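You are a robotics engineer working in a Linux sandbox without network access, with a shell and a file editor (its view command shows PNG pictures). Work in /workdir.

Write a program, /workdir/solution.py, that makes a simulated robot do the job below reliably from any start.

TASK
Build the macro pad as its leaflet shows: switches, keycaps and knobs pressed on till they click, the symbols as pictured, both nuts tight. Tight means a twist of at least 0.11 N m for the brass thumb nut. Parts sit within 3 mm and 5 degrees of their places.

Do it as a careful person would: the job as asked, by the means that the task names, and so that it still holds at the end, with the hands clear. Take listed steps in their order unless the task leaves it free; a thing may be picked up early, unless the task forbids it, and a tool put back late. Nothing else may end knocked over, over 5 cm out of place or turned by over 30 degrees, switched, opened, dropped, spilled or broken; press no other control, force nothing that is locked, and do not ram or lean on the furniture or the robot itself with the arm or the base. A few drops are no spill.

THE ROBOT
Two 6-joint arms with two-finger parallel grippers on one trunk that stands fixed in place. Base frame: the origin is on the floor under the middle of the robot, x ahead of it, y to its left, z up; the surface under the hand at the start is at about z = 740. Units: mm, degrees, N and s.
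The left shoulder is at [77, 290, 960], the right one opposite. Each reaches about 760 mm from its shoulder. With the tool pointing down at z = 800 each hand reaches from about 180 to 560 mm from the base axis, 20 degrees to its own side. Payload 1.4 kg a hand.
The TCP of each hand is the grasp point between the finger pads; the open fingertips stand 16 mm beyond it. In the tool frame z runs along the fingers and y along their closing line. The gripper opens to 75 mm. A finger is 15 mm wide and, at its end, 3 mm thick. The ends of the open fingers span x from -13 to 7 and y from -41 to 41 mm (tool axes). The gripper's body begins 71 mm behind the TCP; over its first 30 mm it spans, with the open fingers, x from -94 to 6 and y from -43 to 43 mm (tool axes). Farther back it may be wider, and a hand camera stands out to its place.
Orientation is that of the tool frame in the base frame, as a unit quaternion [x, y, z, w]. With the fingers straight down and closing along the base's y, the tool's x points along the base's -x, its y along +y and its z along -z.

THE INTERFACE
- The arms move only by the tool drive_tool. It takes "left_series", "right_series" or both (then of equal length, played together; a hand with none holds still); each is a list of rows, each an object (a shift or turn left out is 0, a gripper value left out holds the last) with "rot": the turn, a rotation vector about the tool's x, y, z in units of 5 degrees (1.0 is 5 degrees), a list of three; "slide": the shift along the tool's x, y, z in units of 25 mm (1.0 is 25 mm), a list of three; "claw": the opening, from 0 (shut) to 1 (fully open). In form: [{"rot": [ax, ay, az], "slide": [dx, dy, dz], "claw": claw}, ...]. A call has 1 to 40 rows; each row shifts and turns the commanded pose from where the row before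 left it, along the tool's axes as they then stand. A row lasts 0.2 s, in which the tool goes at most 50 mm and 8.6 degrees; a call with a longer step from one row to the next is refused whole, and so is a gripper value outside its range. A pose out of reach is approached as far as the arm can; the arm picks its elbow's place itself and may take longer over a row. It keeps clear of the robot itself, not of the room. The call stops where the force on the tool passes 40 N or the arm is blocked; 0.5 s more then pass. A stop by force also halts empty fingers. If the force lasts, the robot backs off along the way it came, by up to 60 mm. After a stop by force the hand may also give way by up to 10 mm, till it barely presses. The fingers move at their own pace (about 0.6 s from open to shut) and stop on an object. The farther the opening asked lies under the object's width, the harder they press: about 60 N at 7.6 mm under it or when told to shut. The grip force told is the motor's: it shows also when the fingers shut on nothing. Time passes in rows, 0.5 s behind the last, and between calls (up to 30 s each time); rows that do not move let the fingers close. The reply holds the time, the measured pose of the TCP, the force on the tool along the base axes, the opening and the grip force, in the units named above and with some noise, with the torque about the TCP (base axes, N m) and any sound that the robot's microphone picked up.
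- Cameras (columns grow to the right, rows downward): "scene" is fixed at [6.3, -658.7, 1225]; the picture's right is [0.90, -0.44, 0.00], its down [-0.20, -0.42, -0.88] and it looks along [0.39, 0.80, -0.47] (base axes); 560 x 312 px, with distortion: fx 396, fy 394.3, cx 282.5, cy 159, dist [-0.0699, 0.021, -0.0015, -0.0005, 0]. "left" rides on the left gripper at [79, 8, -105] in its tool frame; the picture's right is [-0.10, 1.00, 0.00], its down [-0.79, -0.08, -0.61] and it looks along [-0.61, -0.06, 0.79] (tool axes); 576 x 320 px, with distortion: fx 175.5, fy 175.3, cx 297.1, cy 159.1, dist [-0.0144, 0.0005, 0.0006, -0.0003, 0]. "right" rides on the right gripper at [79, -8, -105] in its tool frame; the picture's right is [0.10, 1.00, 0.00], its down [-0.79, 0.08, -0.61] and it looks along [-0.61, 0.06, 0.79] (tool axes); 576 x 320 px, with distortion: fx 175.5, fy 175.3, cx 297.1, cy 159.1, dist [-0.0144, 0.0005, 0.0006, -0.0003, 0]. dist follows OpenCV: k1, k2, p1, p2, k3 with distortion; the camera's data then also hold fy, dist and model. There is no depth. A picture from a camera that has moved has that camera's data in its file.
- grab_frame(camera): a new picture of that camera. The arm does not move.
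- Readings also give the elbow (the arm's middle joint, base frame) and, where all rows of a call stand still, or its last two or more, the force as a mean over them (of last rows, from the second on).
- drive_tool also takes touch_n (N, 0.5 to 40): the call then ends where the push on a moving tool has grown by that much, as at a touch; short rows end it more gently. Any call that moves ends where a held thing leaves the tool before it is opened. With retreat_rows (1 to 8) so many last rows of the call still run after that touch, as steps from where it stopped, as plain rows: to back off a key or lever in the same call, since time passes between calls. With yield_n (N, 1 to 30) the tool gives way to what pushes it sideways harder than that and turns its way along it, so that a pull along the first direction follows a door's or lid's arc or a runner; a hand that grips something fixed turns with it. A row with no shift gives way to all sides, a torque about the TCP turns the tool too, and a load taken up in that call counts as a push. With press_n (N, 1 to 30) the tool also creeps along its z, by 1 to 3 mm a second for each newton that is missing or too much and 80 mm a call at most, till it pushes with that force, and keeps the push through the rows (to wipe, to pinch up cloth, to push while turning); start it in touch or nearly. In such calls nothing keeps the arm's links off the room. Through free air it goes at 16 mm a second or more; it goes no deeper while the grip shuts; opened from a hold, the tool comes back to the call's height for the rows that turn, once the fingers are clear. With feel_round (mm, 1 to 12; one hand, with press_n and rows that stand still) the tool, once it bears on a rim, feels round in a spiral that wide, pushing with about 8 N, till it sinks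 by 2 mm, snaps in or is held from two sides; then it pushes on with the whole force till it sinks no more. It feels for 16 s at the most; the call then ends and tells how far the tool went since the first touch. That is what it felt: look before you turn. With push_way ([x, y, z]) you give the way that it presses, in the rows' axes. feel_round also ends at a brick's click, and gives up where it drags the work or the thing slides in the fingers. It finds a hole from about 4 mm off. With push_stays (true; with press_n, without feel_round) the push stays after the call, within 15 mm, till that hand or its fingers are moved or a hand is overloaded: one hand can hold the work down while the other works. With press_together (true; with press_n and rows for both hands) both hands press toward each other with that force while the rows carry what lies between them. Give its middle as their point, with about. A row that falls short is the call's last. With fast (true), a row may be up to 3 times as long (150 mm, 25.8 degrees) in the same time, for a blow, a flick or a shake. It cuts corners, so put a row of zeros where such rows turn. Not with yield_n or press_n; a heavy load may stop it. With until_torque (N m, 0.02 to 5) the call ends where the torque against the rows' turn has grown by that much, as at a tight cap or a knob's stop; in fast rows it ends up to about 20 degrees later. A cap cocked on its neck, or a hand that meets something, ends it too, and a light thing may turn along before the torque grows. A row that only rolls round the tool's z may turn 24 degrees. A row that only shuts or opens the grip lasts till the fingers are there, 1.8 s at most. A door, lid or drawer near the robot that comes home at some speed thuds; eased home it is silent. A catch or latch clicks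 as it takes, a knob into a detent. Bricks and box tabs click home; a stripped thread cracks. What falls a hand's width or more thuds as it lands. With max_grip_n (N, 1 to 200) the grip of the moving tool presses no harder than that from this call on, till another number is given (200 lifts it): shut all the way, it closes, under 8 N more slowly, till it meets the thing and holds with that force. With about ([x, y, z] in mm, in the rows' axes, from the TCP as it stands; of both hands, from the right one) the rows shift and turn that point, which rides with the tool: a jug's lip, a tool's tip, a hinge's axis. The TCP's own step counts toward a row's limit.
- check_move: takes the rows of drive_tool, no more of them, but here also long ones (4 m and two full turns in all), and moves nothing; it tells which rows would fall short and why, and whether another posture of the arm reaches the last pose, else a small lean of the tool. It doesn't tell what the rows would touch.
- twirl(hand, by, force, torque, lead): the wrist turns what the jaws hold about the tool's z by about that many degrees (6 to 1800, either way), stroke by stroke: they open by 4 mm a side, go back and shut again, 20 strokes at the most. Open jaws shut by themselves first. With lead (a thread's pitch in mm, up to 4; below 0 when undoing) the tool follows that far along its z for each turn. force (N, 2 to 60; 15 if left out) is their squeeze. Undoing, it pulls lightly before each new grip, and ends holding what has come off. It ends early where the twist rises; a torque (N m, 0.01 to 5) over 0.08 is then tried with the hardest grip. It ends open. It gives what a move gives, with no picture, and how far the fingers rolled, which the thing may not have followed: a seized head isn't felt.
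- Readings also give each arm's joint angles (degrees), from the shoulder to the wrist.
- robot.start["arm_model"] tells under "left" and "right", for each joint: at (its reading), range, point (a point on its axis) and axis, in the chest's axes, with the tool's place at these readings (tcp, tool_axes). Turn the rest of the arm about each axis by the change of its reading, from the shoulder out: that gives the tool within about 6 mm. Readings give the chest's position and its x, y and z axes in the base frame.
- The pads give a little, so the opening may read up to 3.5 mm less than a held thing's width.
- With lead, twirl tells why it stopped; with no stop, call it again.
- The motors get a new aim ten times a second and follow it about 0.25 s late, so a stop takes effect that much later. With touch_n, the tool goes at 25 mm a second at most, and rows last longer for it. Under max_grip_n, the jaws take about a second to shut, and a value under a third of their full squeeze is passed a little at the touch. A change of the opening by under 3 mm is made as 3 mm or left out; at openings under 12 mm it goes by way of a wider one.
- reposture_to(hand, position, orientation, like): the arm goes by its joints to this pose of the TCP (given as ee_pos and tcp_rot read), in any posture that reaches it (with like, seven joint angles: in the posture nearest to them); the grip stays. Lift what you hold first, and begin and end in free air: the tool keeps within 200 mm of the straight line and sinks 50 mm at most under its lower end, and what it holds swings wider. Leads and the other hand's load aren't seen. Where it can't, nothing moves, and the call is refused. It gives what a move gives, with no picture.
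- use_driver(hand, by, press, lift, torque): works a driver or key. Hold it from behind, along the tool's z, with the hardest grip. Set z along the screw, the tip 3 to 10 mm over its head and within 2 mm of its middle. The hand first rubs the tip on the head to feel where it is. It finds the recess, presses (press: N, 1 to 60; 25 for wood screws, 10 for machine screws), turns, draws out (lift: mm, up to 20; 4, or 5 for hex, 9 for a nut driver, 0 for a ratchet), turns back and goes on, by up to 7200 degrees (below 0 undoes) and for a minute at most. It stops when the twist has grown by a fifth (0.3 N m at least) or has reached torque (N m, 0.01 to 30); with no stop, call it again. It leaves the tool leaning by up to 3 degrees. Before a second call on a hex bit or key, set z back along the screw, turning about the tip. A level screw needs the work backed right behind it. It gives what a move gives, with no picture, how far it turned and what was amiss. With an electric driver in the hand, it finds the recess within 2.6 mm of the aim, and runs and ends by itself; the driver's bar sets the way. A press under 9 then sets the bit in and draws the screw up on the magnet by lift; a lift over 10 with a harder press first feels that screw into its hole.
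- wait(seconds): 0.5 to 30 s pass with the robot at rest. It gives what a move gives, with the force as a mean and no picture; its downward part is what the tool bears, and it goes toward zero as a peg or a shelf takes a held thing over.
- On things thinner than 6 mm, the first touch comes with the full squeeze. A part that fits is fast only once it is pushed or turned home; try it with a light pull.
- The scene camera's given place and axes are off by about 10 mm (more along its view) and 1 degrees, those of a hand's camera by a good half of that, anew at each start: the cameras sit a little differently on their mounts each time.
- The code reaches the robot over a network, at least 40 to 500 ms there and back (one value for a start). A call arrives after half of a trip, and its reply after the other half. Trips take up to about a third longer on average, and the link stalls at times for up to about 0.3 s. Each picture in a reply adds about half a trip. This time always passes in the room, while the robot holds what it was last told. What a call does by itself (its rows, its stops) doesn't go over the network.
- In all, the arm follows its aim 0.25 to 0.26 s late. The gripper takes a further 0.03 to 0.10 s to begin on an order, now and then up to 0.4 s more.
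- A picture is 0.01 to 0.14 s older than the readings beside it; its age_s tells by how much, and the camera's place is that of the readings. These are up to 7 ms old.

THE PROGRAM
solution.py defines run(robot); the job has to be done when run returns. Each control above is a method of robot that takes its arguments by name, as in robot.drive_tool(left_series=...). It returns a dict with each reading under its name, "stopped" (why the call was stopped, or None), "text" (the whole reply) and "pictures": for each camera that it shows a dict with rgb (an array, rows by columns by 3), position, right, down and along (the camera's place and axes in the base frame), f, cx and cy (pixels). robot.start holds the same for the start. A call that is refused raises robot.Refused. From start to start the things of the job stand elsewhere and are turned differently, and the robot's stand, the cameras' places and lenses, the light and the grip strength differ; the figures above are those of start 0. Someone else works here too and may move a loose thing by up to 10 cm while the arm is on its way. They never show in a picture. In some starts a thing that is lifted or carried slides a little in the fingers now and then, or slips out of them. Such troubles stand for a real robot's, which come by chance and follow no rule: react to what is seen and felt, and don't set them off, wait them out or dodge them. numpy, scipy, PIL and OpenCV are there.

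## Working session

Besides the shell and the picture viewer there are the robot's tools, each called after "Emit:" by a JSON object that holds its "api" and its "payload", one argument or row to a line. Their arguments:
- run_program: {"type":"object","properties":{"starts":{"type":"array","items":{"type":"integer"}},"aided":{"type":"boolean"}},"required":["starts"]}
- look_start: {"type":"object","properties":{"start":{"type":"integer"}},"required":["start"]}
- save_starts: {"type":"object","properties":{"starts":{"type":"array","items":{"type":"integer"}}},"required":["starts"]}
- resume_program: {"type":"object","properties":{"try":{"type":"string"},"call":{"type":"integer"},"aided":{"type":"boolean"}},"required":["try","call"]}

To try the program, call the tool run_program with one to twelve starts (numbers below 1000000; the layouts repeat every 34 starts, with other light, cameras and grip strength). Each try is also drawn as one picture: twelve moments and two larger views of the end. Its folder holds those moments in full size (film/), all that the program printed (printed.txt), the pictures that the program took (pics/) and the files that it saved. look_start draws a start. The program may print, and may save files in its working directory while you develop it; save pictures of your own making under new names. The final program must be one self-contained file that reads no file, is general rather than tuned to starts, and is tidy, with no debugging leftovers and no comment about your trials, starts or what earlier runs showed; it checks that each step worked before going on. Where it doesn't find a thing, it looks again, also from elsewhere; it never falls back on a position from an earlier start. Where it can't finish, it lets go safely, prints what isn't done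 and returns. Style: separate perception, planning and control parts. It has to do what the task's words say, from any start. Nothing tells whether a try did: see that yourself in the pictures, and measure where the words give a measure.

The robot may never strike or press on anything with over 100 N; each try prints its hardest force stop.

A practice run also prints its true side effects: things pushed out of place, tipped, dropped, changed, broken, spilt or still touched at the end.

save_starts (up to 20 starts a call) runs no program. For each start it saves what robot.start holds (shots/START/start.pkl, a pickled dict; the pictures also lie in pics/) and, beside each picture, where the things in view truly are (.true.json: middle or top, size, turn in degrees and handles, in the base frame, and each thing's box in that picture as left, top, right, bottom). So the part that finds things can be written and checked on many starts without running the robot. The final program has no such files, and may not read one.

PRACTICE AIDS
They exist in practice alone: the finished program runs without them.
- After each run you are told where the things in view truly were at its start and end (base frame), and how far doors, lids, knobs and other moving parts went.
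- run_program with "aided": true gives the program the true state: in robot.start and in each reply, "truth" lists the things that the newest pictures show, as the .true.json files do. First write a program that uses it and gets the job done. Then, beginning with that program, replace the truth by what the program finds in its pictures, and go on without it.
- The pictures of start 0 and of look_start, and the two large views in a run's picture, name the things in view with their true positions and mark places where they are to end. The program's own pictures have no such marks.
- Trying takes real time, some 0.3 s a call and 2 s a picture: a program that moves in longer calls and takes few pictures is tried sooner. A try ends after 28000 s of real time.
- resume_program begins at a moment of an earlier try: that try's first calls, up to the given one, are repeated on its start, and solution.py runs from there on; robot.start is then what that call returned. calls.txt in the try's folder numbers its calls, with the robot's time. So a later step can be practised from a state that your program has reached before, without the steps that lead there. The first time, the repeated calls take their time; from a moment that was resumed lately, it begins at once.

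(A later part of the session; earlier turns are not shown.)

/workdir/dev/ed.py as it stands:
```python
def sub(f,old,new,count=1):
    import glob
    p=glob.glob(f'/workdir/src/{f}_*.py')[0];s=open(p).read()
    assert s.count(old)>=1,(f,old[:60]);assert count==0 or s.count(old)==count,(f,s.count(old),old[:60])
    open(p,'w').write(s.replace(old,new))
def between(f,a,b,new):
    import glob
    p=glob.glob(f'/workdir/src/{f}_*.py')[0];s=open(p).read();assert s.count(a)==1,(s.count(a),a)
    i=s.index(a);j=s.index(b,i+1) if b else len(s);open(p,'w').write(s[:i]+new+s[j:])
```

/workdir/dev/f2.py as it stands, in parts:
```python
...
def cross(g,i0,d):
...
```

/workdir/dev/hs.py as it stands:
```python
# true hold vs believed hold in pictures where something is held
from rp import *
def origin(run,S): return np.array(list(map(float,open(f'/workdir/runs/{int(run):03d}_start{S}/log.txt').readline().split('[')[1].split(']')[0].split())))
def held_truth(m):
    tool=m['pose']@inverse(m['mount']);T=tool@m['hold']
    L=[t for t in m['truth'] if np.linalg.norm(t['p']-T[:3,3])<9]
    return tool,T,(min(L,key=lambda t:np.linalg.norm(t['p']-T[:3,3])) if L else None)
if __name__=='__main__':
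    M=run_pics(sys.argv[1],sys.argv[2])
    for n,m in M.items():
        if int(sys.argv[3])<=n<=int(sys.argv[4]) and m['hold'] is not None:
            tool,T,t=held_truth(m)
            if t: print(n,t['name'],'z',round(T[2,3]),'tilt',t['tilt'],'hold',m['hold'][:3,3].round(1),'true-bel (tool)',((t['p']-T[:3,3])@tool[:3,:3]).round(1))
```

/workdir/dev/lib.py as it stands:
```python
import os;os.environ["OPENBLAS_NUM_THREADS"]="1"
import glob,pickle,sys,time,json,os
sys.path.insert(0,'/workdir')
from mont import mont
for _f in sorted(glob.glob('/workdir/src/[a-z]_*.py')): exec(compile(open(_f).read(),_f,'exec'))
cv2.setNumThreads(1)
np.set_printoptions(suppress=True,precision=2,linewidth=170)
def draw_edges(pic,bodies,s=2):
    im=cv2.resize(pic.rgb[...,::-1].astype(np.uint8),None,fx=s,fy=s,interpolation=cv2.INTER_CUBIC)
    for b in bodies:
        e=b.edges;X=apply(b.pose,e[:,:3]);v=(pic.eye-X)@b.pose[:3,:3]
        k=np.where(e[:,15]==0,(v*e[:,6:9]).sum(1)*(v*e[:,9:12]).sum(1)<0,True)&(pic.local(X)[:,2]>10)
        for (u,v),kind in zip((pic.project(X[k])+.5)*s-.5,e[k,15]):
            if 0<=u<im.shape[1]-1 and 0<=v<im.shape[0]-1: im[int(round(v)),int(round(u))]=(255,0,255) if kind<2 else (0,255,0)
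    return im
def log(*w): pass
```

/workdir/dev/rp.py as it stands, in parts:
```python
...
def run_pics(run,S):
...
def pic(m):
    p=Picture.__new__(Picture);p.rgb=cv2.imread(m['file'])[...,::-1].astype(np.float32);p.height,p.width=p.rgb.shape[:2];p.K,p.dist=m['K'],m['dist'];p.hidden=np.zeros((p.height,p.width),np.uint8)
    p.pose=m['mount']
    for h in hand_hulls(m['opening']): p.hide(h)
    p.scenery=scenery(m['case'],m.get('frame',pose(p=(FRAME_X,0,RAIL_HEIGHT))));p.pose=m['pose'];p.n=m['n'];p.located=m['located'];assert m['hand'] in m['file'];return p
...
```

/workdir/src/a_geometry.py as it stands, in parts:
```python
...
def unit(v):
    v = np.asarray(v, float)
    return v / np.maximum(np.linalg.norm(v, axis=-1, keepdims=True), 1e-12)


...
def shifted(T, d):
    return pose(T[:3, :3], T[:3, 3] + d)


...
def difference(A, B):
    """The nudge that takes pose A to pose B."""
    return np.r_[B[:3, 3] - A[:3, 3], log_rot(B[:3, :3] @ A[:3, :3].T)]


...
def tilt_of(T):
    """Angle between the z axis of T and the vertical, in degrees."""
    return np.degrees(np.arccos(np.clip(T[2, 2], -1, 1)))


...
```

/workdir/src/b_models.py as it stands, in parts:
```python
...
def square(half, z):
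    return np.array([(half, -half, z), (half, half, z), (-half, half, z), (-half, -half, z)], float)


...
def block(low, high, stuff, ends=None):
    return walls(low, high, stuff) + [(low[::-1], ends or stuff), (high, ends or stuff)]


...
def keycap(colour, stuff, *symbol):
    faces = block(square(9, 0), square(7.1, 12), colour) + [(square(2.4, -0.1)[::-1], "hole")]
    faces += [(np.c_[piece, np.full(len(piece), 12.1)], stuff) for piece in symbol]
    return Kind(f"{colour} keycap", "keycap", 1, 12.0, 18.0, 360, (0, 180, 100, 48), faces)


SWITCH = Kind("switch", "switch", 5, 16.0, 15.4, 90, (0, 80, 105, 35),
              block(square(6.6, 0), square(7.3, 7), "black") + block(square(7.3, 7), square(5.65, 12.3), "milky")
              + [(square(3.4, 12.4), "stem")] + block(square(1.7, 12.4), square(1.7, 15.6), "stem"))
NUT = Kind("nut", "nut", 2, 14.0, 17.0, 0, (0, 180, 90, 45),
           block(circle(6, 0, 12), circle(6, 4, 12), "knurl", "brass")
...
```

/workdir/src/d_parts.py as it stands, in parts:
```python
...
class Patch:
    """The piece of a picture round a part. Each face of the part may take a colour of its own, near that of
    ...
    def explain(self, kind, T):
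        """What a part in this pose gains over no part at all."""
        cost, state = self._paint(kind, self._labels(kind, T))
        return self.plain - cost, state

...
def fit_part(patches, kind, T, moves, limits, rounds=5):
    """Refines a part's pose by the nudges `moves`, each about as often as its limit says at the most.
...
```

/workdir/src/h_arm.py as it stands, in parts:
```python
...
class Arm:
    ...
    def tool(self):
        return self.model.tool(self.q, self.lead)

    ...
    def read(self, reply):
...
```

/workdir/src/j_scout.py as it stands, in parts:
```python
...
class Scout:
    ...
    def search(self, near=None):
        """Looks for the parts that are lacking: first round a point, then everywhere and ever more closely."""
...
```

```bash
cd /workdir/dev; python hs.py 36 29 144 160; grep -E "^14[0-9] " ../runs/036_start29/log.txt | cut -c1-200; echo; python hs.py 36 19 556 580; grep -E "^55[0-9] " ../runs/036_start19/log.txt| cut -c1-200; echo; python hs.py 36 4 775 800;  grep -E "^77[0-9] " ../runs/036_start4/log.txt| cut -c1-200; echo; python hs.py 36 22 1033 1050; grep -E "^103[0-9] " ../runs/036_start22/log.txt| cut -c1-200; echo;  python hs.py 36 0 1044 1060; grep -E "^104[0-9] " ../runs/036_start0/log.txt| cut -c1-200
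```

```text
146 key switch z 32 tilt 6 hold [ 3.5  0.  13.9] true-bel (tool) [-1.1 -0.8 -1.9]
148 key switch z 46 tilt 6 hold [ 1.5  0.  12.6] true-bel (tool) [ 0.4 -0.2 -0.7]
150 key switch z 37 tilt 6 hold [ 1.7  0.  12.8] true-bel (tool) [ 0.1 -0.4 -0.4]
153 key switch z 28 tilt 7 hold [ 1.7  0.  12.8] true-bel (tool) [ 0.3 -0.  -0.9]
155 key switch z 28 tilt 7 hold [ 1.7 -0.  12.8] true-bel (tool) [ 0.5 -0.2 -1. ]
159 key switch z 25 tilt 7 hold [ 1.7 -0.  12.8] true-bel (tool) [ 0.4 -0.5 -1.1]
144 closed 14.3 14.6 [0.6 0.9 0.7][-0.0 -0.2 0.4] [3.5 0.0 13.9] wanted [1.5 0.0 14.0] <sw [-52 206 8] y26 t0> case[55.1 0.2]0.0
146    held 489 -2.35 
148    held 285 0.27 

558 key switch z 29 tilt 6 hold [ 6.9  0.  15.2] true-bel (tool) [-2.8  0.9 -3. ]
560 key switch z 49 tilt 6 hold [ 3.  -0.  12.9] true-bel (tool) [ 0.7  0.4 -0.1]
562 key switch z 38 tilt 6 hold [ 3.  -0.  12.9] true-bel (tool) [ 1.   0.4 -0.6]
565 key switch z 29 tilt 5 hold [ 3.  -0.  12.9] true-bel (tool) [ 0.6 -0.2 -0.8]
567 key switch z 28 tilt 6 hold [ 3.4 -0.  13.7] true-bel (tool) [ 0.4  0.5 -1.7]
571 key switch z 28 tilt 6 hold [ 3.4 -0.  13.7] true-bel (tool) [ 0.   0.5 -1.4]
573 key switch z 27 tilt 6 hold [ 3.4 -0.  13.7] true-bel (tool) [ 0.1  0.9 -1.6]
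575 key switch z 26 tilt 5 hold [ 3.4 -0.  13.7] true-bel (tool) [ 0.2 -0.1 -1.3]
577 key switch z 25 tilt 5 hold [ 3.4 -0.  13.7] true-bel (tool) [-0.5  0.6 -0.8]
580 key switch z 38 tilt 5 hold [ 3.4 -0.  13.7] true-bel (tool) [ 0.1  0.2 -1.8]
556 closed 14.4 14.6 [0.8 -0.5 0.1][0.3 -0.4 -0.3] [6.9 0.0 15.2] wanted [4.5 0.0 13.9] <sw [-38 212 8] y-121 t0> case[19.2 1.7]0.2
558    held 500 -4.50 

777 red keycap z 30 tilt 7 hold [ 5.4  0.  12.5] true-bel (tool) [-2.   0.1 -1.3]
779 red keycap z 52 tilt 7 hold [ 3.2  0.  11.1] true-bel (tool) [ 0.4 -0.5  0.7]
782 red keycap z 44 tilt 7 hold [ 3.   0.  10.9] true-bel (tool) [ 0.6 -0.4  0.6]
785 red keycap z 34 tilt 7 hold [ 3.   0.  10.9] true-bel (tool) [0.9 0.1 0.3]
787 red keycap z 32 tilt 6 hold [ 1.8 -0.  13.7] true-bel (tool) [ 1.5 -0.3 -2.4]
791 red keycap z 36 tilt 6 hold [ 1.3 -0.  13.8] true-bel (tool) [ 1.7  0.4 -2.6]
793 red keycap z 36 tilt 6 hold [ 1.3 -0.  13.8] true-bel (tool) [ 2.2  0.1 -2.7]
795 red keycap z 36 tilt 7 hold [ 1.3 -0.  13.8] true-bel (tool) [ 2.  -0.1 -2.4]
797 red keycap z 36 tilt 6 hold [ 1.3 -0.  13.8] true-bel (tool) [ 2.4 -0.  -3. ]
799 red keycap z 36 tilt 6 hold [ 1.3 -0.  13.8] true-bel (tool) [ 1.9  0.  -2.7]
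775 closed 17.3 18.0 [-0.1 -0.2 0.0][-0.1 0.1 -1.2] [5.4 0.0 12.5] wanted [4.0 0.0 13.0] <red [-74 -253 6] y6 t0> case[17.1 -0.7]-0.8
777    held 597 -2.59 
779    held 493 -0.29 

1035 blue keycap z 27 tilt 4 hold [ 2.5  0.  10.9] true-bel (tool) [1.  0.1 0.1]
1037 blue keycap z 55 tilt 4 hold [ 2.7 -0.  11. ] true-bel (tool) [ 0.2 -0.8 -0.1]
1043 blue keycap z 43 tilt 4 hold [ 2.7 -0.  11. ] true-bel (tool) [-0.  -0.7 -1.1]
1046 blue keycap z 32 tilt 4 hold [ 2.7 -0.  11. ] true-bel (tool) [ 0.5 -0.1 -0.9]
1048 blue keycap z 31 tilt 4 hold [ 2.2 -0.  11.6] true-bel (tool) [ 0.2 -0.6 -1.6]
1033 closed 17.4 18.0 [-1.5 -0.3 0.1][0.1 0.2 1.0] [2.5 0.0 10.9] wanted [1.5 0.0 13.0] <blue [-46 -147 6] y60 t0> case[33.6 0.4]-0.2
1035    held 482 0.24 
1037    held 466 -0.02 

1046 yellow keycap z 29 tilt 8 hold [ 3.8  0.  13.3] true-bel (tool) [-1.3  0.2 -1.4]
1049 yellow keycap z 48 tilt 8 hold [ 2.2 -0.  12.3] true-bel (tool) [ 0.4  1.1 -1. ]
1052 yellow keycap z 44 tilt 8 hold [ 1.8 -0.  12.1] true-bel (tool) [ 1.3  1.6 -1.1]
1055 yellow keycap z 33 tilt 8 hold [ 1.8 -0.  12.1] true-bel (tool) [ 1.4  1.  -0.4]
1057 yellow keycap z 32 tilt 8 hold [ 1.   0.  13.5] true-bel (tool) [ 1.7  1.5 -1.8]
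1044 closed 17.4 18.0 [-0.0 0.4 -0.4][-0.2 -0.2 -0.2] [3.8 0.0 13.3] wanted [2.8 0.0 13.0] <yellow [-10 -242 6] y95 t0> case[22.6 0.0]-1.3
1046    held 481 -1.91 
1049    held 201 -0.47 
```

```bash
cd /workdir/dev; grep -E "^(52[7-9]|5[345][0-9]) " ../runs/036_start19/log.txt | cut -c1-200; sed -n 550,558p ../runs/036_start19/calls.txt; python rp.py 36 19 t22 530-560; cp ../v/a.png ../v/a1.png; python rp.py 36 4 t22 760-779; cp ../v/a.png ../v/a2.png; python - <<'E'
import cv2,numpy as np
a,b=cv2.imread('/workdir/v/a1.png'),cv2.imread('/workdir/v/a2.png');w=max(a.shape[1],b.shape[1])
cv2.imwrite('/workdir/v/a.png',np.vstack([cv2.copyMakeBorder(x,0,0,0,w-x.shape[1],0) for x in (a,b)]))
E
```

```text
527    height 482 488 [0.1 0.2 -5.3] [19.1 46.4 21.9]y1t0 #527 
527 seen -5.31 1 <sw [19 64 22] y0 t0> case[19.1 1.5]0.2
527 DONE switch 3 clock 1498 real 1232 cpu 460
527 plan fit switch [-37.8 212.1 8.5]y59t0 (right y59 l30 o25 sq1 c0.0) 3.25 90.0 
529 hover 356 340 347 0.97 [-37.6 212.1 8.5]y59t0 [-37.1 212.9 7.8]y60t0 #529 <sw [-38 212 8] y-121 t0>
556 closed 14.4 14.6 [0.8 -0.5 0.1][0.3 -0.4 -0.3] [6.9 0.0 15.2] wanted [4.5 0.0 13.9] <sw [-38 212 8] y-121 t0> case[19.2 1.7]0.2
558    held 500 -4.50 
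550 1522.0 s grab_frame
551 1523.1 s drive_tool
552 1524.1 s drive_tool
553 1525.1 s drive_tool
554 1526.0 s drive_tool
555 1526.2 s grab_frame
556 1527.5 s drive_tool
557 1529.2 s drive_tool
558 1529.4 s grab_frame
```

View /workdir/v/a.png

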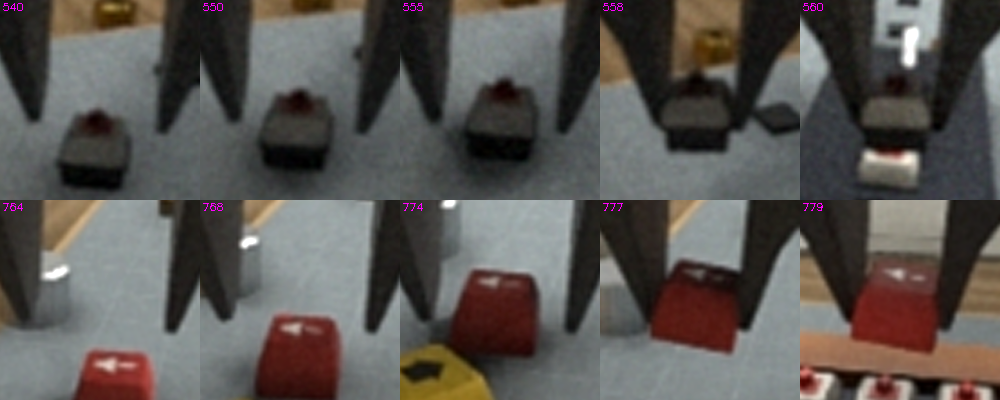

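```bash
cd /workdir/dev; cp -r ../src /tmp/src036; python - <<'E'
from ed import *
sub('b','''block(square(9, 0), square(7.1, 12), colour) + [(square(2.4, -0.1)[::-1], "hole")]''','''block(square(8.9, 0.3), square(6.85, 12.7), colour) + [(square(2.4, 0)[::-1], "hole")]''')
sub('b','np.full(len(piece), 12.1)','np.full(len(piece), 12.8)')
sub('b','"keycap", 1, 12.0, 18.0,','"keycap", 1, 12.7, 18.0,')
between('b','              block(square(6.6, 0)','NUT = Kind','''              block(square(6.1, 0), square(7.25, 7.6), "black") + block(square(7.25, 7.6), square(5.55, 12.7), "milky")
              + [(square(3.4, 12.8), "stem")] + block(square(1.7, 12.8), square(1.7, 15.2), "stem"))
''')
E
cat > tl.py <<'E'
from hs import *
import re
def one(a):
    run,S=a;M=run_pics(run,S);L=open(f'/workdir/runs/{int(run):03d}_start{S}/log.txt').read().splitlines();rows=[]
    for i,l in enumerate(L):
        if ' plan fit ' in l:
            kind=l.split('plan fit ')[1].split(' [')[0];kind=[k for k in KINDS if k.name==kind][0];lean=int(re.search(r' l(-?\d+)',l).group(1))
            if not kind.period: continue
            J=[]
            for x in L[i+1:]:
                if ' plan ' in x or 'TROUBLE' in x or 'DONE' in x: break
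                J.append(x)
            c=[x for x in J if ' closed ' in x];p=[int(x.split()[0]) for x in J if ' peck ' in x]
            if not c or not p: continue
            n0=int(c[0].split()[0]);ns=[n for n in M if n0<n<p[0] and M[n]['hold'] is not None][:5];out=[];est=[];tt=[]
            for n in ns:
                m=M[n];P=pic(m);tool,T,x=held_truth(m);across=tool[:3,1];way=unit(np.cross(across,T[:3,3]-P.eye));patch=Patch(P,T[:3,3],19)
                best=max(np.linspace(-4,4,11),key=lambda s:patch.explain(kind,shifted(T,s*way))[0]-s*s);T=shifted(T,best*way)
                roll=unit(np.cross(across,T[:3,2]))
                mv=np.vstack([np.c_[0.4*np.array([way,across]),np.zeros((2,3))],np.c_[np.zeros((2,3)),np.radians(2.5)*np.array([roll,across])]])
                g,U=fit_part([patch],kind,T,mv,np.array([4,1.2,LIM,LIM]),7);w=np.degrees(difference(T,U)[3:])
                out.append(f'{w@roll:3.0f},{w@across:3.0f} ({g:3.0f})');est.append((tilt_of(U),tilt_of(T),g,U[:2,2]));tt.append(x['tilt'] if x else np.nan)
            W=np.array([e[2] for e in est]).clip(1);v=np.degrees(np.linalg.norm(np.average([e[3] for e in est],0,W)))
            rows.append((np.nanmedian(tt),v,f'{S:>2} {n0:4d} {kind.name[:6]:6} l{lean:2d} true {np.nanmedian(tt):3.1f} est {v:3.1f} | '+' '.join(out)))
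    return rows
LIM=1.0
if __name__=='__main__':
    from multiprocessing import Pool
    for r in sorted(sum(Pool(2).map(one,[(36,s) for s in (22,29,4,15,0,19)]),[])): print(r[2])
E
time python tl.py
```

```text
19  435 switch l20 true 0.0 est 0.7 |   0, -4 (609)  -1,  4 (231)  -0,  1 (187)  -1,  1 (184)  -1,  2 (162)
19  385 switch l20 true 0.0 est 1.1 |   1, -1 (491)   1, -0 (645)   0, -2 (575)   1,  0 (471)   1, -0 (485)
 0  221 switch l 0 true 0.0 est 1.1 |  -0,  0 (257)  -1,  2 (231)  -1,  0 (238)  -0,  1 (229)  -1,  1 (218)
 0 1000 white  l30 true 0.0 est 1.5 |   0,  3 (275)   1,  2 (462)  -0,  3 (592)  -1,  3 (180)  -1,  2 (129)
15  141 switch l 0 true 0.0 est 1.5 |  -1, -0 (592)  -1,  2 (350)  -1,  3 (363)  -1,  2 (335)  -1,  2 (344)
 4 1200 blue k l30 true 0.0 est 2.0 |  -0,  1 (1016)   1,  3 (312)  -1,  3 (569)  -0,  3 (224)  -1,  2 (389)
 4  936 green  l30 true 0.0 est 2.0 |   0, -0 (701)  -0,  4 (479)  -0,  3 (737)   1,  2 (420)   1,  2 (438)
 4  203 switch l10 true 0.0 est 2.1 |  -1, -1 (382)   0,  0 (298)  -1,  6 (292)  -0,  3 (255)  -0,  3 (238)
15  277 switch l 0 true 0.0 est 2.2 |   1,  0 (344)   1,  3 (374)   2,  3 (365)   1,  2 (336)   1,  2 (380)
22  337 switch l20 true 0.0 est 2.3 |   1, -2 (557)   1,  3 (430)   1,  3 (362)   3,  3 (341)   1,  2 (332)
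15  839 yellow l20 true 0.0 est 2.5 |   0,  2 (366)   1,  4 (333)   1,  2 ( 90)   1,  2 (163)   1,  1 (128)
15  792 white  l20 true 0.0 est 2.7 |  -0,  3 (205)  -1,  4 (386)  -0,  3 (349)  -1,  3 ( 16)  -0,  3 ( 47)
22  209 switch l 0 true 0.0 est 2.7 |   0, -0 (550)   2,  3 (323)   1,  5 (337)   1,  3 (317)   1,  3 (325)
22  248 switch l 0 true 0.0 est 2.9 |   1,  1 (348)   0,  4 (391)   1,  5 (394)   1,  3 (326)   1,  2 (345)
 4  993 white  l20 true 0.0 est 2.9 |  -2,  2 (506)  -3, -0 (207)  -2,  3 (274)   0,  4 ( 81)   1,  3 (-39)
 4  895 red ke l30 true 0.0 est 3.1 |  -0,  3 (562)  -1,  3 (170)   0,  3 (249)   0,  3 (320)  -0,  3 (337)
15  194 switch l 0 true 0.0 est 3.3 |  -1,  0 (326)  -0,  6 (388)  -1,  4 (407)  -2,  2 (372)  -1,  2 (368)
 0  901 red ke l20 true 0.0 est 3.4 |   1,  4 (757)   1,  3 ( -4)   0,  3 (338)   1,  4 (431)   1,  3 (333)
 4 1033 yellow l20 true 0.0 est 3.6 |  -1,  3 (464)  -2,  5 (327)  -1,  5 (388)  -1,  4 (301)  -1,  4 (298)
29  183 switch l 0 true 0.0 est 3.8 |   0, -1 (471)   2,  6 (278)   3,  6 (326)   1,  4 (259)   4,  4 (267)
29  946 blue k l 0 true 0.0 est 4.2 |  -1,  4 (282)  -0,  5 (178)   0,  5 (413)  -1,  5 (370)   0,  3 (410)
 4  233 switch l10 true 0.0 est 4.2 |   2,  0 (472)   2,  7 (247)   3,  6 (283)   1,  4 (219)   4,  2 (252)
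 4 1079 blue k l38 true 1.0 est 0.4 |   1, -0 (584)   0, -1 (380)   2,  1 (514)   1,  1 (253)   0, -1 (343)
22  944 yellow l20 true 1.0 est 1.0 |   0,  3 (706)   0,  3 (352)  -1,  3 (227)   1,  3 (136)   1,  2 (196)
29  307 switch l20 true 1.0 est 1.4 |  -0, -3 (324)   0,  0 (108)   0, -2 (146)  -0, -1 (113)   0,  1 (133)
22  846 green  l 0 true 1.0 est 1.7 |   1,  4 (670)  -1,  5 (450)  -1,  3 (638)   1,  2 (573)   1,  2 (619)
 0  558 switch l20 true 1.0 est 1.8 |   2, -3 (477)   1, -1 (164)   2,  0 (202)   1,  1 (152)   0,  2 (163)
22  736 red ke l30 true 1.0 est 1.9 |   1,  2 (432)  -0,  1 (460)  -0,  2 (315)  -1,  4 (206)  -1,  4 (236)
22  898 white  l38 true 1.0 est 2.3 |  -1,  2 (  0)  -2,  0 ( 98)  -1, -4 ( 76)  -1,  5 (-31)   1, -1 ( 14)
29  787 green  l30 true 1.0 est 2.5 |  -1,  3 (931)  -0,  3 (868)  -0,  3 (672)  -0,  3 (658)  -0,  1 (587)
 0  268 switch l 0 true 1.0 est 2.7 |   0, -1 (331)   2,  6 (323)   3,  1 (349)   1,  1 (394)   2,  1 (391)
 0  945 green  l 0 true 1.0 est 2.8 |  -2,  3 (426)  -0,  4 (472)  -1,  3 (502)   0,  1 (445)   0,  3 (448)
15  227 switch l 0 true 1.0 est 3.0 |  -0,  0 (482)  -1,  5 (323)  -1,  5 (359)   1,  4 (285)   1,  3 (275)
29  838 white  l20 true 1.0 est 3.3 |  -1,  2 (-80)  -1,  4 (510)  -1,  3 (441)  -1,  4 (156)  -1,  3 (127)
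 0 1095 blue k l10 true 1.0 est 3.6 |  -0,  4 (777)   0,  5 (476)   1,  5 (444)   1,  5 (421)   1,  4 (493)
29  252 switch l 0 true 1.0 est 3.7 |   0, -1 (463)   1,  5 (309)   3,  6 (379)   4,  4 (327)   4,  4 (335)
 4  288 switch l10 true 1.0 est 4.4 |   1,  0 (325)   1,  7 (297)   1,  7 (293)   3,  4 (235)   5,  3 (227)
15  311 switch l10 true 2.0 est 2.9 |   2, -0 (632)   0,  4 (425)   2,  4 (401)   2,  2 (378)   2,  3 (390)
15  666 red ke l 0 true 2.0 est 3.7 |   1,  7 (662)   1,  2 (628)   1,  3 (297)   2,  3 (257)   1,  6 (282)
 4  392 switch l30 true 2.0 est 4.3 |  -2, -5 (529)  -1, -0 ( 69)  -3, -3 (117)  -2, -4 ( 76)  -2, -4 ( 59)
22  297 switch l 0 true 2.0 est 4.3 |   3,  0 (435)   3,  4 (386)   4,  3 (421)   4,  1 (429)   3,  4 (435)
29  218 switch l 0 true 2.0 est 5.3 |   0,  1 (294)   2,  8 (388)   3,  8 (392)   2,  3 (330)   2,  4 (328)
19  725 switch l30 true 2.0 est 5.4 |   2, -7 (665)   2, -0 (171)   3, -3 ( 96)   2, -1 ( 47)   2, -1 ( 60)
 4  335 switch l20 true 3.0 est 2.6 |  -3, -1 (426)  -3,  4 (315)  -2,  6 (309)  -1,  2 (257)  -1,  3 (255)
22  179 switch l 0 true 3.0 est 4.1 |   3, -1 (534)   4,  3 (258)   4,  2 (245)   3,  1 (253)   4,  2 (253)
19  495 switch l30 true 3.0 est 6.7 |   3, -8 (573)   3, -6 (250)   3, -2 (106)   4, -2 ( 64)   2, -3 ( 69)
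 0  314 switch l 0 true 4.0 est 2.5 |   4,  1 (428)   3,  4 (273)   4,  6 (299)   4,  2 (294)   3,  1 (280)
 0  176 switch l 0 true 4.0 est 2.6 |   3,  1 (447)   3,  8 (261)   3,  3 (237)   2,  2 (219)   3,  2 (238)
22 1033 blue k l 0 true 4.0 est 4.5 |   3,  6 (592)   6,  7 (581)   2,  6 (633)   2,  5 (521)   3,  7 (527)
15  946 blue k l 0 true 4.0 est 4.5 |   3,  3 (745)   4,  3 (425)   3,  4 (654)   4,  5 (491)   3,  3 (486)
29  894 yellow l 0 true 5.0 est 4.3 |   5,  2 (461)   2,  1 (236)   6,  2 (274)   5,  3 (165)   6,  3 (170)
29  678 red ke l10 true 5.0 est 4.9 |   4,  3 (824)   4,  4 (174)   5,  4 (458)   3,  4 (424)   3,  4 (426)
15  749 green  l 0 true 5.0 est 5.4 |  -5,  1 (712)  -5,  4 (320)  -4,  4 (656)  -5,  4 (485)  -4,  2 (527)
19  556 switch l30 true 6.0 est 5.0 |  -5, -3 (554)  -3, -2 ( 55)  -4, -1 (112)  -3,  1 ( 72)  -5,  1 ( 58)
29  144 switch l 0 true 6.0 est 7.5 |   6, -1 (542)   5,  5 (323)   6,  7 (348)   7,  5 (318)   8,  5 (327)
 4  775 red ke l30 true 7.0 est 2.6 |   7,  3 (779)   6, -6 (617)   6,  2 (245)   3, -0 (333)   5,  1 (276)
 0 1044 yellow l10 true 8.0 est 2.3 |  -8,  3 (603)  -8,  1 (289)  -8,  2 (332)  -8,  2 (244)  -8,  2 (215)
real	0m22.396s
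user	0m40.163s
sys	0m0.340s
```

```bash
cd /workdir; ls; ls dev; wc -l src/*.py; cat src/a_geometry.py src/b_models.py
```

```text
__pycache__
dev
mont.py
pics
runs
shots
solution.py
src
start0
tr.py
up.py
v
007_start0.pkl
007_start0_q.pkl
007_start3.pkl
__pycache__
bd.py
bv.py
cal.py
cams.pkl
cams2.pkl
clut.py
cm.py
data.py
dbg.py
det.py
dry.py
dry2.py
ed.py
ex.py
ex2.py
ex3.py
exp0.py
f1.pkl
f1.py
f2.py
f3.py
f4.py
far.py
gm.py
hb.py
hb2.py
hb3.py
hs.py
hs2.py
id.py
id2.py
id3.py
id4.py
ins.py
kin0.py
kn.py
kn2.py
lf.py
lib.py
m1.py
m2.py
m3.py
mv.py
mv2.py
nu.py
nu2.py
off.py
old_geometry.py
parts0.py
pb.py
pb2.py
plan.py
plot.py
pr.sh
q.py
r1.py
reach.py
rec.py
rec2.py
rec3.py
roam.py
rp.py
s1.py
s2.pkl
s2.py
st.py
sy.py
t1.py
t2.py
t3.py
tl.py
top.py
vis0.py
   184 src/a_geometry.py
   163 src/b_models.py
   357 src/c_tracking.py
   262 src/d_parts.py
    95 src/e_estimation.py
   153 src/f_survey.py
   381 src/g_planning.py
   246 src/h_arm.py
   127 src/i_cell.py
   191 src/j_scout.py
   282 src/k_skills.py
   197 src/l_large.py
   213 src/m_job.py
  2851 total
from functools import partial

import cv2
import numpy as np
from scipy.spatial.transform import Rotation

# =============================================================================
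# Geometry
# =============================================================================
UP = np.array([0.0, 0.0, 1.0])
HANDS = ("left", "right")


def unit(v):
    v = np.asarray(v, float)
    return v / np.maximum(np.linalg.norm(v, axis=-1, keepdims=True), 1e-12)


def turn(axis, angle):
    """Rotation matrix about a unit axis, angle in radians."""
    x, y, z = axis
    c, s = np.cos(angle), np.sin(angle)
    k = 1 - c
    return np.array([[c + x * x * k, x * y * k - z * s, x * z * k + y * s],
                     [y * x * k + z * s, c + y * y * k, y * z * k - x * s],
                     [z * x * k - y * s, z * y * k + x * s, c + z * z * k]])


def exp_rot(w):
    return cv2.Rodrigues(np.asarray(w, float))[0]


def log_rot(R):
    w = 0.5 * np.array([R[2, 1] - R[1, 2], R[0, 2] - R[2, 0], R[1, 0] - R[0, 1]])
    s, c = np.linalg.norm(w), 0.5 * (np.trace(R) - 1)
    if c < -0.99:
        return Rotation.from_matrix(R).as_rotvec()
    return w * (np.arctan2(s, c) / s) if s > 1e-12 else w


def rot_x(deg):
    return turn((1, 0, 0), np.radians(deg))


def rot_y(deg):
    return turn((0, 1, 0), np.radians(deg))


def rot_z(deg):
    return turn((0, 0, 1), np.radians(deg))


def pose(R=np.eye(3), p=(0, 0, 0)):
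    T = np.eye(4)
    T[:3, :3], T[:3, 3] = R, p
    return T


def inverse(T):
    return pose(T[:3, :3].T, -T[:3, :3].T @ T[:3, 3])


def apply(T, points):
    return np.asarray(points, float) @ T[:3, :3].T + T[:3, 3]


def shifted(T, d):
    return pose(T[:3, :3], T[:3, 3] + d)


def raised(T, height):
    return shifted(T, height * UP)


def nudged(T, x):
    """T shifted by x[:3] and turned about its own origin by x[3:], both in the outer axes."""
    return pose(exp_rot(x[3:6]) @ T[:3, :3], T[:3, 3] + x[:3])


def difference(A, B):
    """The nudge that takes pose A to pose B."""
    return np.r_[B[:3, 3] - A[:3, 3], log_rot(B[:3, :3] @ A[:3, :3].T)]


def carry(offset):
    """Turns a small nudge of one point of a rigid body into that of the point at this offset."""
    G = np.eye(6)
    G[:3, 3:] = np.cross(np.eye(3), offset).T
    return G


def yaw_of(T):
    return np.degrees(np.arctan2(T[1, 0], T[0, 0]))


def tilt_of(T):
    """Angle between the z axis of T and the vertical, in degrees."""
    return np.degrees(np.arccos(np.clip(T[2, 2], -1, 1)))


def wrap(deg, period=360):
    return (deg + period / 2) % period - period / 2


def tool_down(yaw=0.0, lean=0.0):
    """Tool axes pointing down; a positive lean lowers the camera's side of the hand."""
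    return rot_z(yaw) @ rot_y(-lean) @ np.diag([-1.0, 1.0, -1.0])


class Kinematics:
    """One arm's six joints, from the model that the robot gives at the start."""
    JOINTS = [0, 1, 3, 4, 5, 6]

    def __init__(self, start, hand):
        model = start["arm_model"][hand]
        chest = pose(np.array(start["chest axes"], float).T, start["chest position"])
        self.zero = np.radians(model["at"])[self.JOINTS]
        self.low, self.high = np.radians(model["range"])[self.JOINTS].T
        self.points = apply(chest, np.array(model["point"])[self.JOINTS])
        self.axes = unit(np.array(model["axis"])[self.JOINTS] @ chest[:3, :3].T)
        axes = Rotation.from_matrix(chest[:3, :3] @ np.array(model["tool_axes"]).T).as_matrix()
        self.tool = pose(axes, apply(chest, model["tcp"]))
        wrist = self.points[4] + self.axes[4] * ((self.points[5] - self.points[4]) @ self.axes[4])
        outward = unit(np.cross(self.axes[1], UP))
        self.wrist = apply(inverse(self.tool), wrist)
        self.links = self._flat(np.diff(np.vstack([self.points[:4], wrist]), axis=0), outward)
        self.swing = self._flat(self.axes[4], outward)
        self.offsets = self.zero - self._angles(self.tool[:3, :3], self.tool[:3, 3])[0]

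    def chain(self, q):
        """Tool pose, and the axis and a point of every joint."""
        R, p, axes, points = np.eye(3), np.zeros(3), [], []
        for axis, point, angle in zip(self.axes, self.points, q - self.zero):
            axes.append(R @ axis)
            points.append(R @ point + p)
            R = R @ turn(axis, angle)
            p = points[-1] - R @ point
        return pose(R, p) @ self.tool, np.array(axes), np.array(points)

    def forward(self, q):
        return self.chain(q)[0]

    def jacobian(self, q):
        T, a, points = self.chain(q)
        r = T[:3, 3] - points
        swing = a[:, [1, 2, 0]] * r[:, [2, 0, 1]] - a[:, [2, 0, 1]] * r[:, [1, 2, 0]]
        return T, np.vstack([swing.T, a.T])

    def _flat(self, v, outward):
        """A vector in the arm's upright plane as a complex number."""
        return (v * outward).sum(-1) + 1j * v[..., 2]

    def _angles(self, R, p):
        """The joint angles but for a constant each, in closed form, and the elbow's cosine."""
        wrist = R @ self.wrist + p - self.points[0]
        outward = unit(wrist * (1, 1, 0))
        side = np.cross(UP, outward)
        roll = R @ (self.axes[5] @ self.tool[:3, :3])
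        swing = unit(np.cross(side, roll)) * np.sign(np.cross(self.axes[1], self.axes[5]) @ self.axes[4])
        pitch = self._flat(swing, outward) / self.swing
        span = self._flat(wrist, outward) - self.links[0] - self.links[3] * pitch
        upper, lower = np.abs(self.links[1:3])
        cosine = (np.abs(span) ** 2 - upper ** 2 - lower ** 2) / (2 * upper * lower)
        elbow = np.arccos(np.clip(cosine, -1, 1))
        shoulder = -np.angle(span) - np.angle(upper + lower * np.exp(1j * elbow))

        def between(a, b, axis):
            return np.arctan2((np.cross(a, b) * axis).sum(-1), (a * b).sum(-1))

        return np.stack([np.arctan2(outward[..., 1], outward[..., 0]) * self.axes[0, 2], shoulder, elbow,
                         -np.angle(pitch) - shoulder - elbow, between(side, roll, swing),
                         between(swing, R[..., 0], roll)], -1), cosine

    def solve(self, T):
        """Joint angles for one tool pose or a stack of them; out of reach, the elbow's is overstretched."""
        q, cosine = self._angles(T[..., :3, :3], T[..., :3, 3])
        q[..., 2] -= np.clip(cosine - 1, 0, 1)
        middle = (self.low + self.high) / 2
        return middle + wrap(q + self.offsets - middle, 2 * np.pi)

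    def margin(self, q):
        """How far (degrees) the joints stay from their limits and the elbow from being stretched."""
        limits = np.minimum(q - self.low, self.high - q).min(-1)
        return np.degrees(np.minimum(limits, q[..., 2] - self.offsets[2] - 0.2))


# =============================================================================
# What the things look like (mm). The world frame lies in the middle of the
# board's top: x toward the leaflet, y along the board to the left, z up.
# =============================================================================
TABLE_Z = -12.0
BOARD = np.array([120.0, 300.0])          # half sizes
MAT = np.array([114.0, 294.0])
PADS = [(75, 275), (75, 225), (75, 175), (10, 250), (10, 200)]
PAD_HALF, PAD_HEIGHT = 7.0, 3.5
RAILS_Y, RAIL = (-85.0, 85.0), np.array([28.0, 7.0])
FRAME_X, CASE_X = -60.0, 55.0             # where the kit's board carries them
LEAFLET, LEAFLET_LEAN = (210.0, 297.0), 26.0   # half its width and its height; degrees from the vertical

# The case's frame lies in the middle of its top, the wooden frame's in the middle of its underside.
PLATE = np.array([28.0, 133.0])
CASE_HEIGHT, CASE_FEET, FRAME_HEIGHT, RAIL_HEIGHT = 20.0, 1.5, 6.0, 10.0
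SOCKETS_Y = 44.0 + 19.05 * np.array([2, 1, 0, -1, -2])
SOCKET_HALF = 7.2
SHAFTS_Y, SHAFT_HEIGHT = (-35.0, -75.0), 16.0
STUDS_Y, STUD_HEIGHT = (118.0, -118.0), 14.0
WINDOW_Y, WINDOW = 44.0, np.array([10.0, 48.1])

# A finger in the tool frame: its flat front, then (z, x of its back edge, thickness) from the tip upward.
FINGER_FRONT, FINGER_TIP, WIDEST = 7.0, 16.0, 75.0
FINGER = np.array([(16, -4, 2.85), (-12, -25, 7.7), (-47.6, -45, 21.9), (-62, -52, 25)])
PALM = np.array([(-94, -47, -135), (8, 47, -62)], float)
SLIDEWAY = np.array([(-91, -63, -141), (3, 63, -101)], float)
CAMERA = np.array([(62, -26, -128), (98, 26, -92)], float)
WRIST = np.array([(-35, -35, -230), (35, 35, -135)], float)
PLINTH = (162.0, 872.0)                   # the front and the top of what the arms stand on, in the base frame
SHOULDER_ROOM = 88.0                      # how near the camera may come to its own arm's shoulder


def ground(points):
    """The height of the table, the board or one of its pads under these points."""
    xy = np.asarray(points, float)[..., :2]
    on_pad = (np.abs(xy[..., None, :] - PADS).max(-1) < PAD_HALF).any(-1)
    return np.where((np.abs(xy) < BOARD).all(-1), on_pad * PAD_HEIGHT, TABLE_Z)


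def material(colour, brightness, tint, gloss=0.0, mirror=0.0):
    """Mean and inverse covariance of a face's colour, as a multiple of the mat's. A mirror may show the wood."""
    colour, wood = np.array(colour, float), mirror * np.array([0.3, -0.1, -0.45])
    varies = brightness ** 2 * np.outer(colour, colour) + np.outer(wood, wood) + gloss ** 2 + tint ** 2 * np.eye(3)
    return colour, np.linalg.inv(varies)


MATERIALS = {
    "ground": material((1, 1, 1), 3, 3),
    "black": material((0.35, 0.33, 0.33), 0.4, 0.05),
    "hole": material((0.25, 0.2, 0.15), 0.5, 0.12),
    "milky": material((1.5, 1.35, 1.25), 0.35, 0.08),
    "stem": material((1.1, 0.35, 0.3), 0.35, 0.1, 0.1),
    "knurl": material((0.8, 0.48, 0.14), 0.8, 0.1, 0.1),
    "brass": material((1.3, 0.9, 0.3), 1.4, 0.15, 0.9),
    "steel wall": material((0.75, 0.75, 0.7), 0.6, 0.1, mirror=1.0),
    "steel rim": material((1.4, 1.3, 1.2), 0.7, 0.15, mirror=0.5),
    "steel": material((1.0, 0.93, 0.87), 1.1, 0.1, mirror=0.4),
    "ink": material((0.4, 0.35, 0.25), 0.5, 0.15),
    "paint": material((1.8, 1.7, 1.6), 0.3, 0.15),
    "white": material((1.6, 1.45, 1.35), 0.35, 0.08),
    "green": material((0.45, 0.95, 0.5), 0.35, 0.08, 0.1),
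    "red": material((1.4, 0.35, 0.3), 0.35, 0.08, 0.1),
    "blue": material((0.35, 0.6, 1.1), 0.35, 0.08, 0.1),
    "yellow": material((1.7, 1.2, 0.25), 0.35, 0.1, 0.1),
}


# The middling colour of each kind of part against the mat's (see `shades`), and how much it varies.
LOOKS = {
    "switch": ((0.15, -0.07, -0.1), (0.09, 0.04, 0.3)),
    "nut": ((0.29, -0.91, -0.78), (0.05, 0.12, 0.2)),
    "knob": ((0.05, -0.03, 0.0), (0.03, 0.04, 0.3)),
    "white keycap": ((0.06, -0.08, 0.25), (0.03, 0.035, 0.17)),
    "green keycap": ((-0.57, -0.43, -0.36), (0.11, 0.07, 0.25)),
    "red keycap": ((0.99, -0.13, -0.49), (0.16, 0.06, 0.25)),
    "blue keycap": ((-0.34, 0.43, -0.42), (0.1, 0.08, 0.25)),
    "yellow keycap": ((0.23, -1.08, -0.25), (0.05, 0.12, 0.15)),
}


def square(half, z):
    return np.array([(half, -half, z), (half, half, z), (-half, half, z), (-half, -half, z)], float)


def circle(radius, z, count=16):
    angles = np.linspace(0, 2 * np.pi, count, endpoint=False)
    radius *= 1 + 3.3 / count ** 2
    return np.c_[radius * np.cos(angles), radius * np.sin(angles), np.full(count, z)]


def walls(low, high, stuff):
    """The faces between two rings, as (corners, material)."""
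    return [(np.array([low[i - 1], low[i], high[i], high[i - 1]]), stuff) for i in range(len(low))]


def block(low, high, stuff, ends=None):
    return walls(low, high, stuff) + [(low[::-1], ends or stuff), (high, ends or stuff)]


def bar(left, right, half_left, half_right):
    """A piece of a symbol that is symmetric about the x axis."""
    return [(left, -half_left), (right, -half_right), (right, half_right), (left, half_left)]


class Kind:
    """A kind of small part: blocks stacked along z, the origin in the middle. `period` is the turn about z
    that leaves it as it was (0: any) and `tilts` are the ways in which it may lie."""
    LABELS = 255                          # those that no face takes are left for what lies round the part

    def __init__(self, name, family, count, height, width, period, tilts, faces):
        self.name, self.family, self.count, self.period, self.tilts = name, family, count, period, tilts
        self.height, self.width = height, width
        self.rests = [tilt for tilt in tilts if tilt % 180 == 0 or tilt > 60]
        faces = [(points - height / 2 * UP, stuff) for points, stuff in faces]
        self.points = np.vstack([points for points, _ in faces])
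        ends = np.cumsum([len(points) for points, _ in faces])
        self.spans = [slice(a, b) for a, b in zip(np.r_[0, ends], ends)]
        self.middles = np.array([points.mean(0) for points, _ in faces])
        self.normals = unit([np.cross(np.roll(points, 1, 0), points).sum(0) for points, _ in faces])
        stuffs = ["ground"] + [stuff for _, stuff in faces]
        self.labels = [stuffs.index(stuff) if stuff in ("ink", "paint") else i for i, stuff in enumerate(stuffs)][1:]
        stuffs += ["ground"] * (self.LABELS - len(stuffs))
        self.colours, self.firmness = (np.array([MATERIALS[stuff][i] for stuff in stuffs]) for i in (0, 1))

    def depth(self, R):
        """How far the lowest point lies under the middle."""
        return -(self.points @ R[2]).min()

    def attitudes(self):
        for tilt in self.tilts:
            upright = tilt % 180 == 0
            period = min(self.period, 90 if tilt else 360) if upright else 360
            for yaw in np.arange(0, period or 1, 15 if upright else 20):
                yield rot_z(yaw) @ rot_x(tilt)


def keycap(colour, stuff, *symbol):
    faces = block(square(8.9, 0.3), square(6.85, 12.7), colour) + [(square(2.4, 0)[::-1], "hole")]
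    faces += [(np.c_[piece, np.full(len(piece), 12.8)], stuff) for piece in symbol]
    return Kind(f"{colour} keycap", "keycap", 1, 12.7, 18.0, 360, (0, 180, 100, 48), faces)


SWITCH = Kind("switch", "switch", 5, 16.0, 15.4, 90, (0, 80, 105, 35),
              block(square(6.1, 0), square(7.25, 7.6), "black") + block(square(7.25, 7.6), square(5.55, 12.7), "milky")
              + [(square(3.4, 12.8), "stem")] + block(square(1.7, 12.8), square(1.7, 15.2), "stem"))
NUT = Kind("nut", "nut", 2, 14.0, 17.0, 0, (0, 180, 90, 45),
           block(circle(6, 0, 12), circle(6, 4, 12), "knurl", "brass")
           + block(circle(8.45, 4), circle(8.45, 14), "knurl", "brass")
           + [(circle(2.5, 14.1, 8), "hole"), (circle(2.5, -0.1, 8)[::-1], "hole")])
KNOB = Kind("knob", "knob", 2, 17.0, 21.5, 0, (0, 180, 88, 45),
            walls(circle(10.8, 0), circle(10.6, 16.1), "steel wall") + walls(circle(10.6, 16.1), circle(9.7, 17), "steel rim")
            + [(circle(9.7, 17), "steel"), (circle(10.8, 0)[::-1], "steel wall"), (circle(3.2, -0.1, 8)[::-1], "hole")])
# From left to right on the finished pad; each symbol stands upright when its x points to the right.
KEYCAPS = [keycap("white", "ink", bar(-3.4, -2.1, 3.2, 3.2), bar(-1.9, 3.3, 0, 3.2)),
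           keycap("green", "paint", bar(-2.5, 4.3, 3.9, 0)),
           keycap("red", "paint", bar(-4.8, -2.6, 1.4, 1.4), bar(-2.6, 0.1, 1.4, 3.7), bar(1.1, 4.9, 0.75, 0.75)),
           keycap("blue", "paint", bar(-4.6, 1.5, 2.5, 2.5), bar(1.2, 4.7, 0, 2.5)),
           keycap("yellow", "ink", [(-2.6, -3.6), (2.6, -3.6), (2.6, 0.2), (-2.6, 0.2)],
                  [(-4.1, 0.1), (4.1, 0.1), (0, 4.2)])]
KINDS = [SWITCH, NUT, KNOB] + KEYCAPS
```

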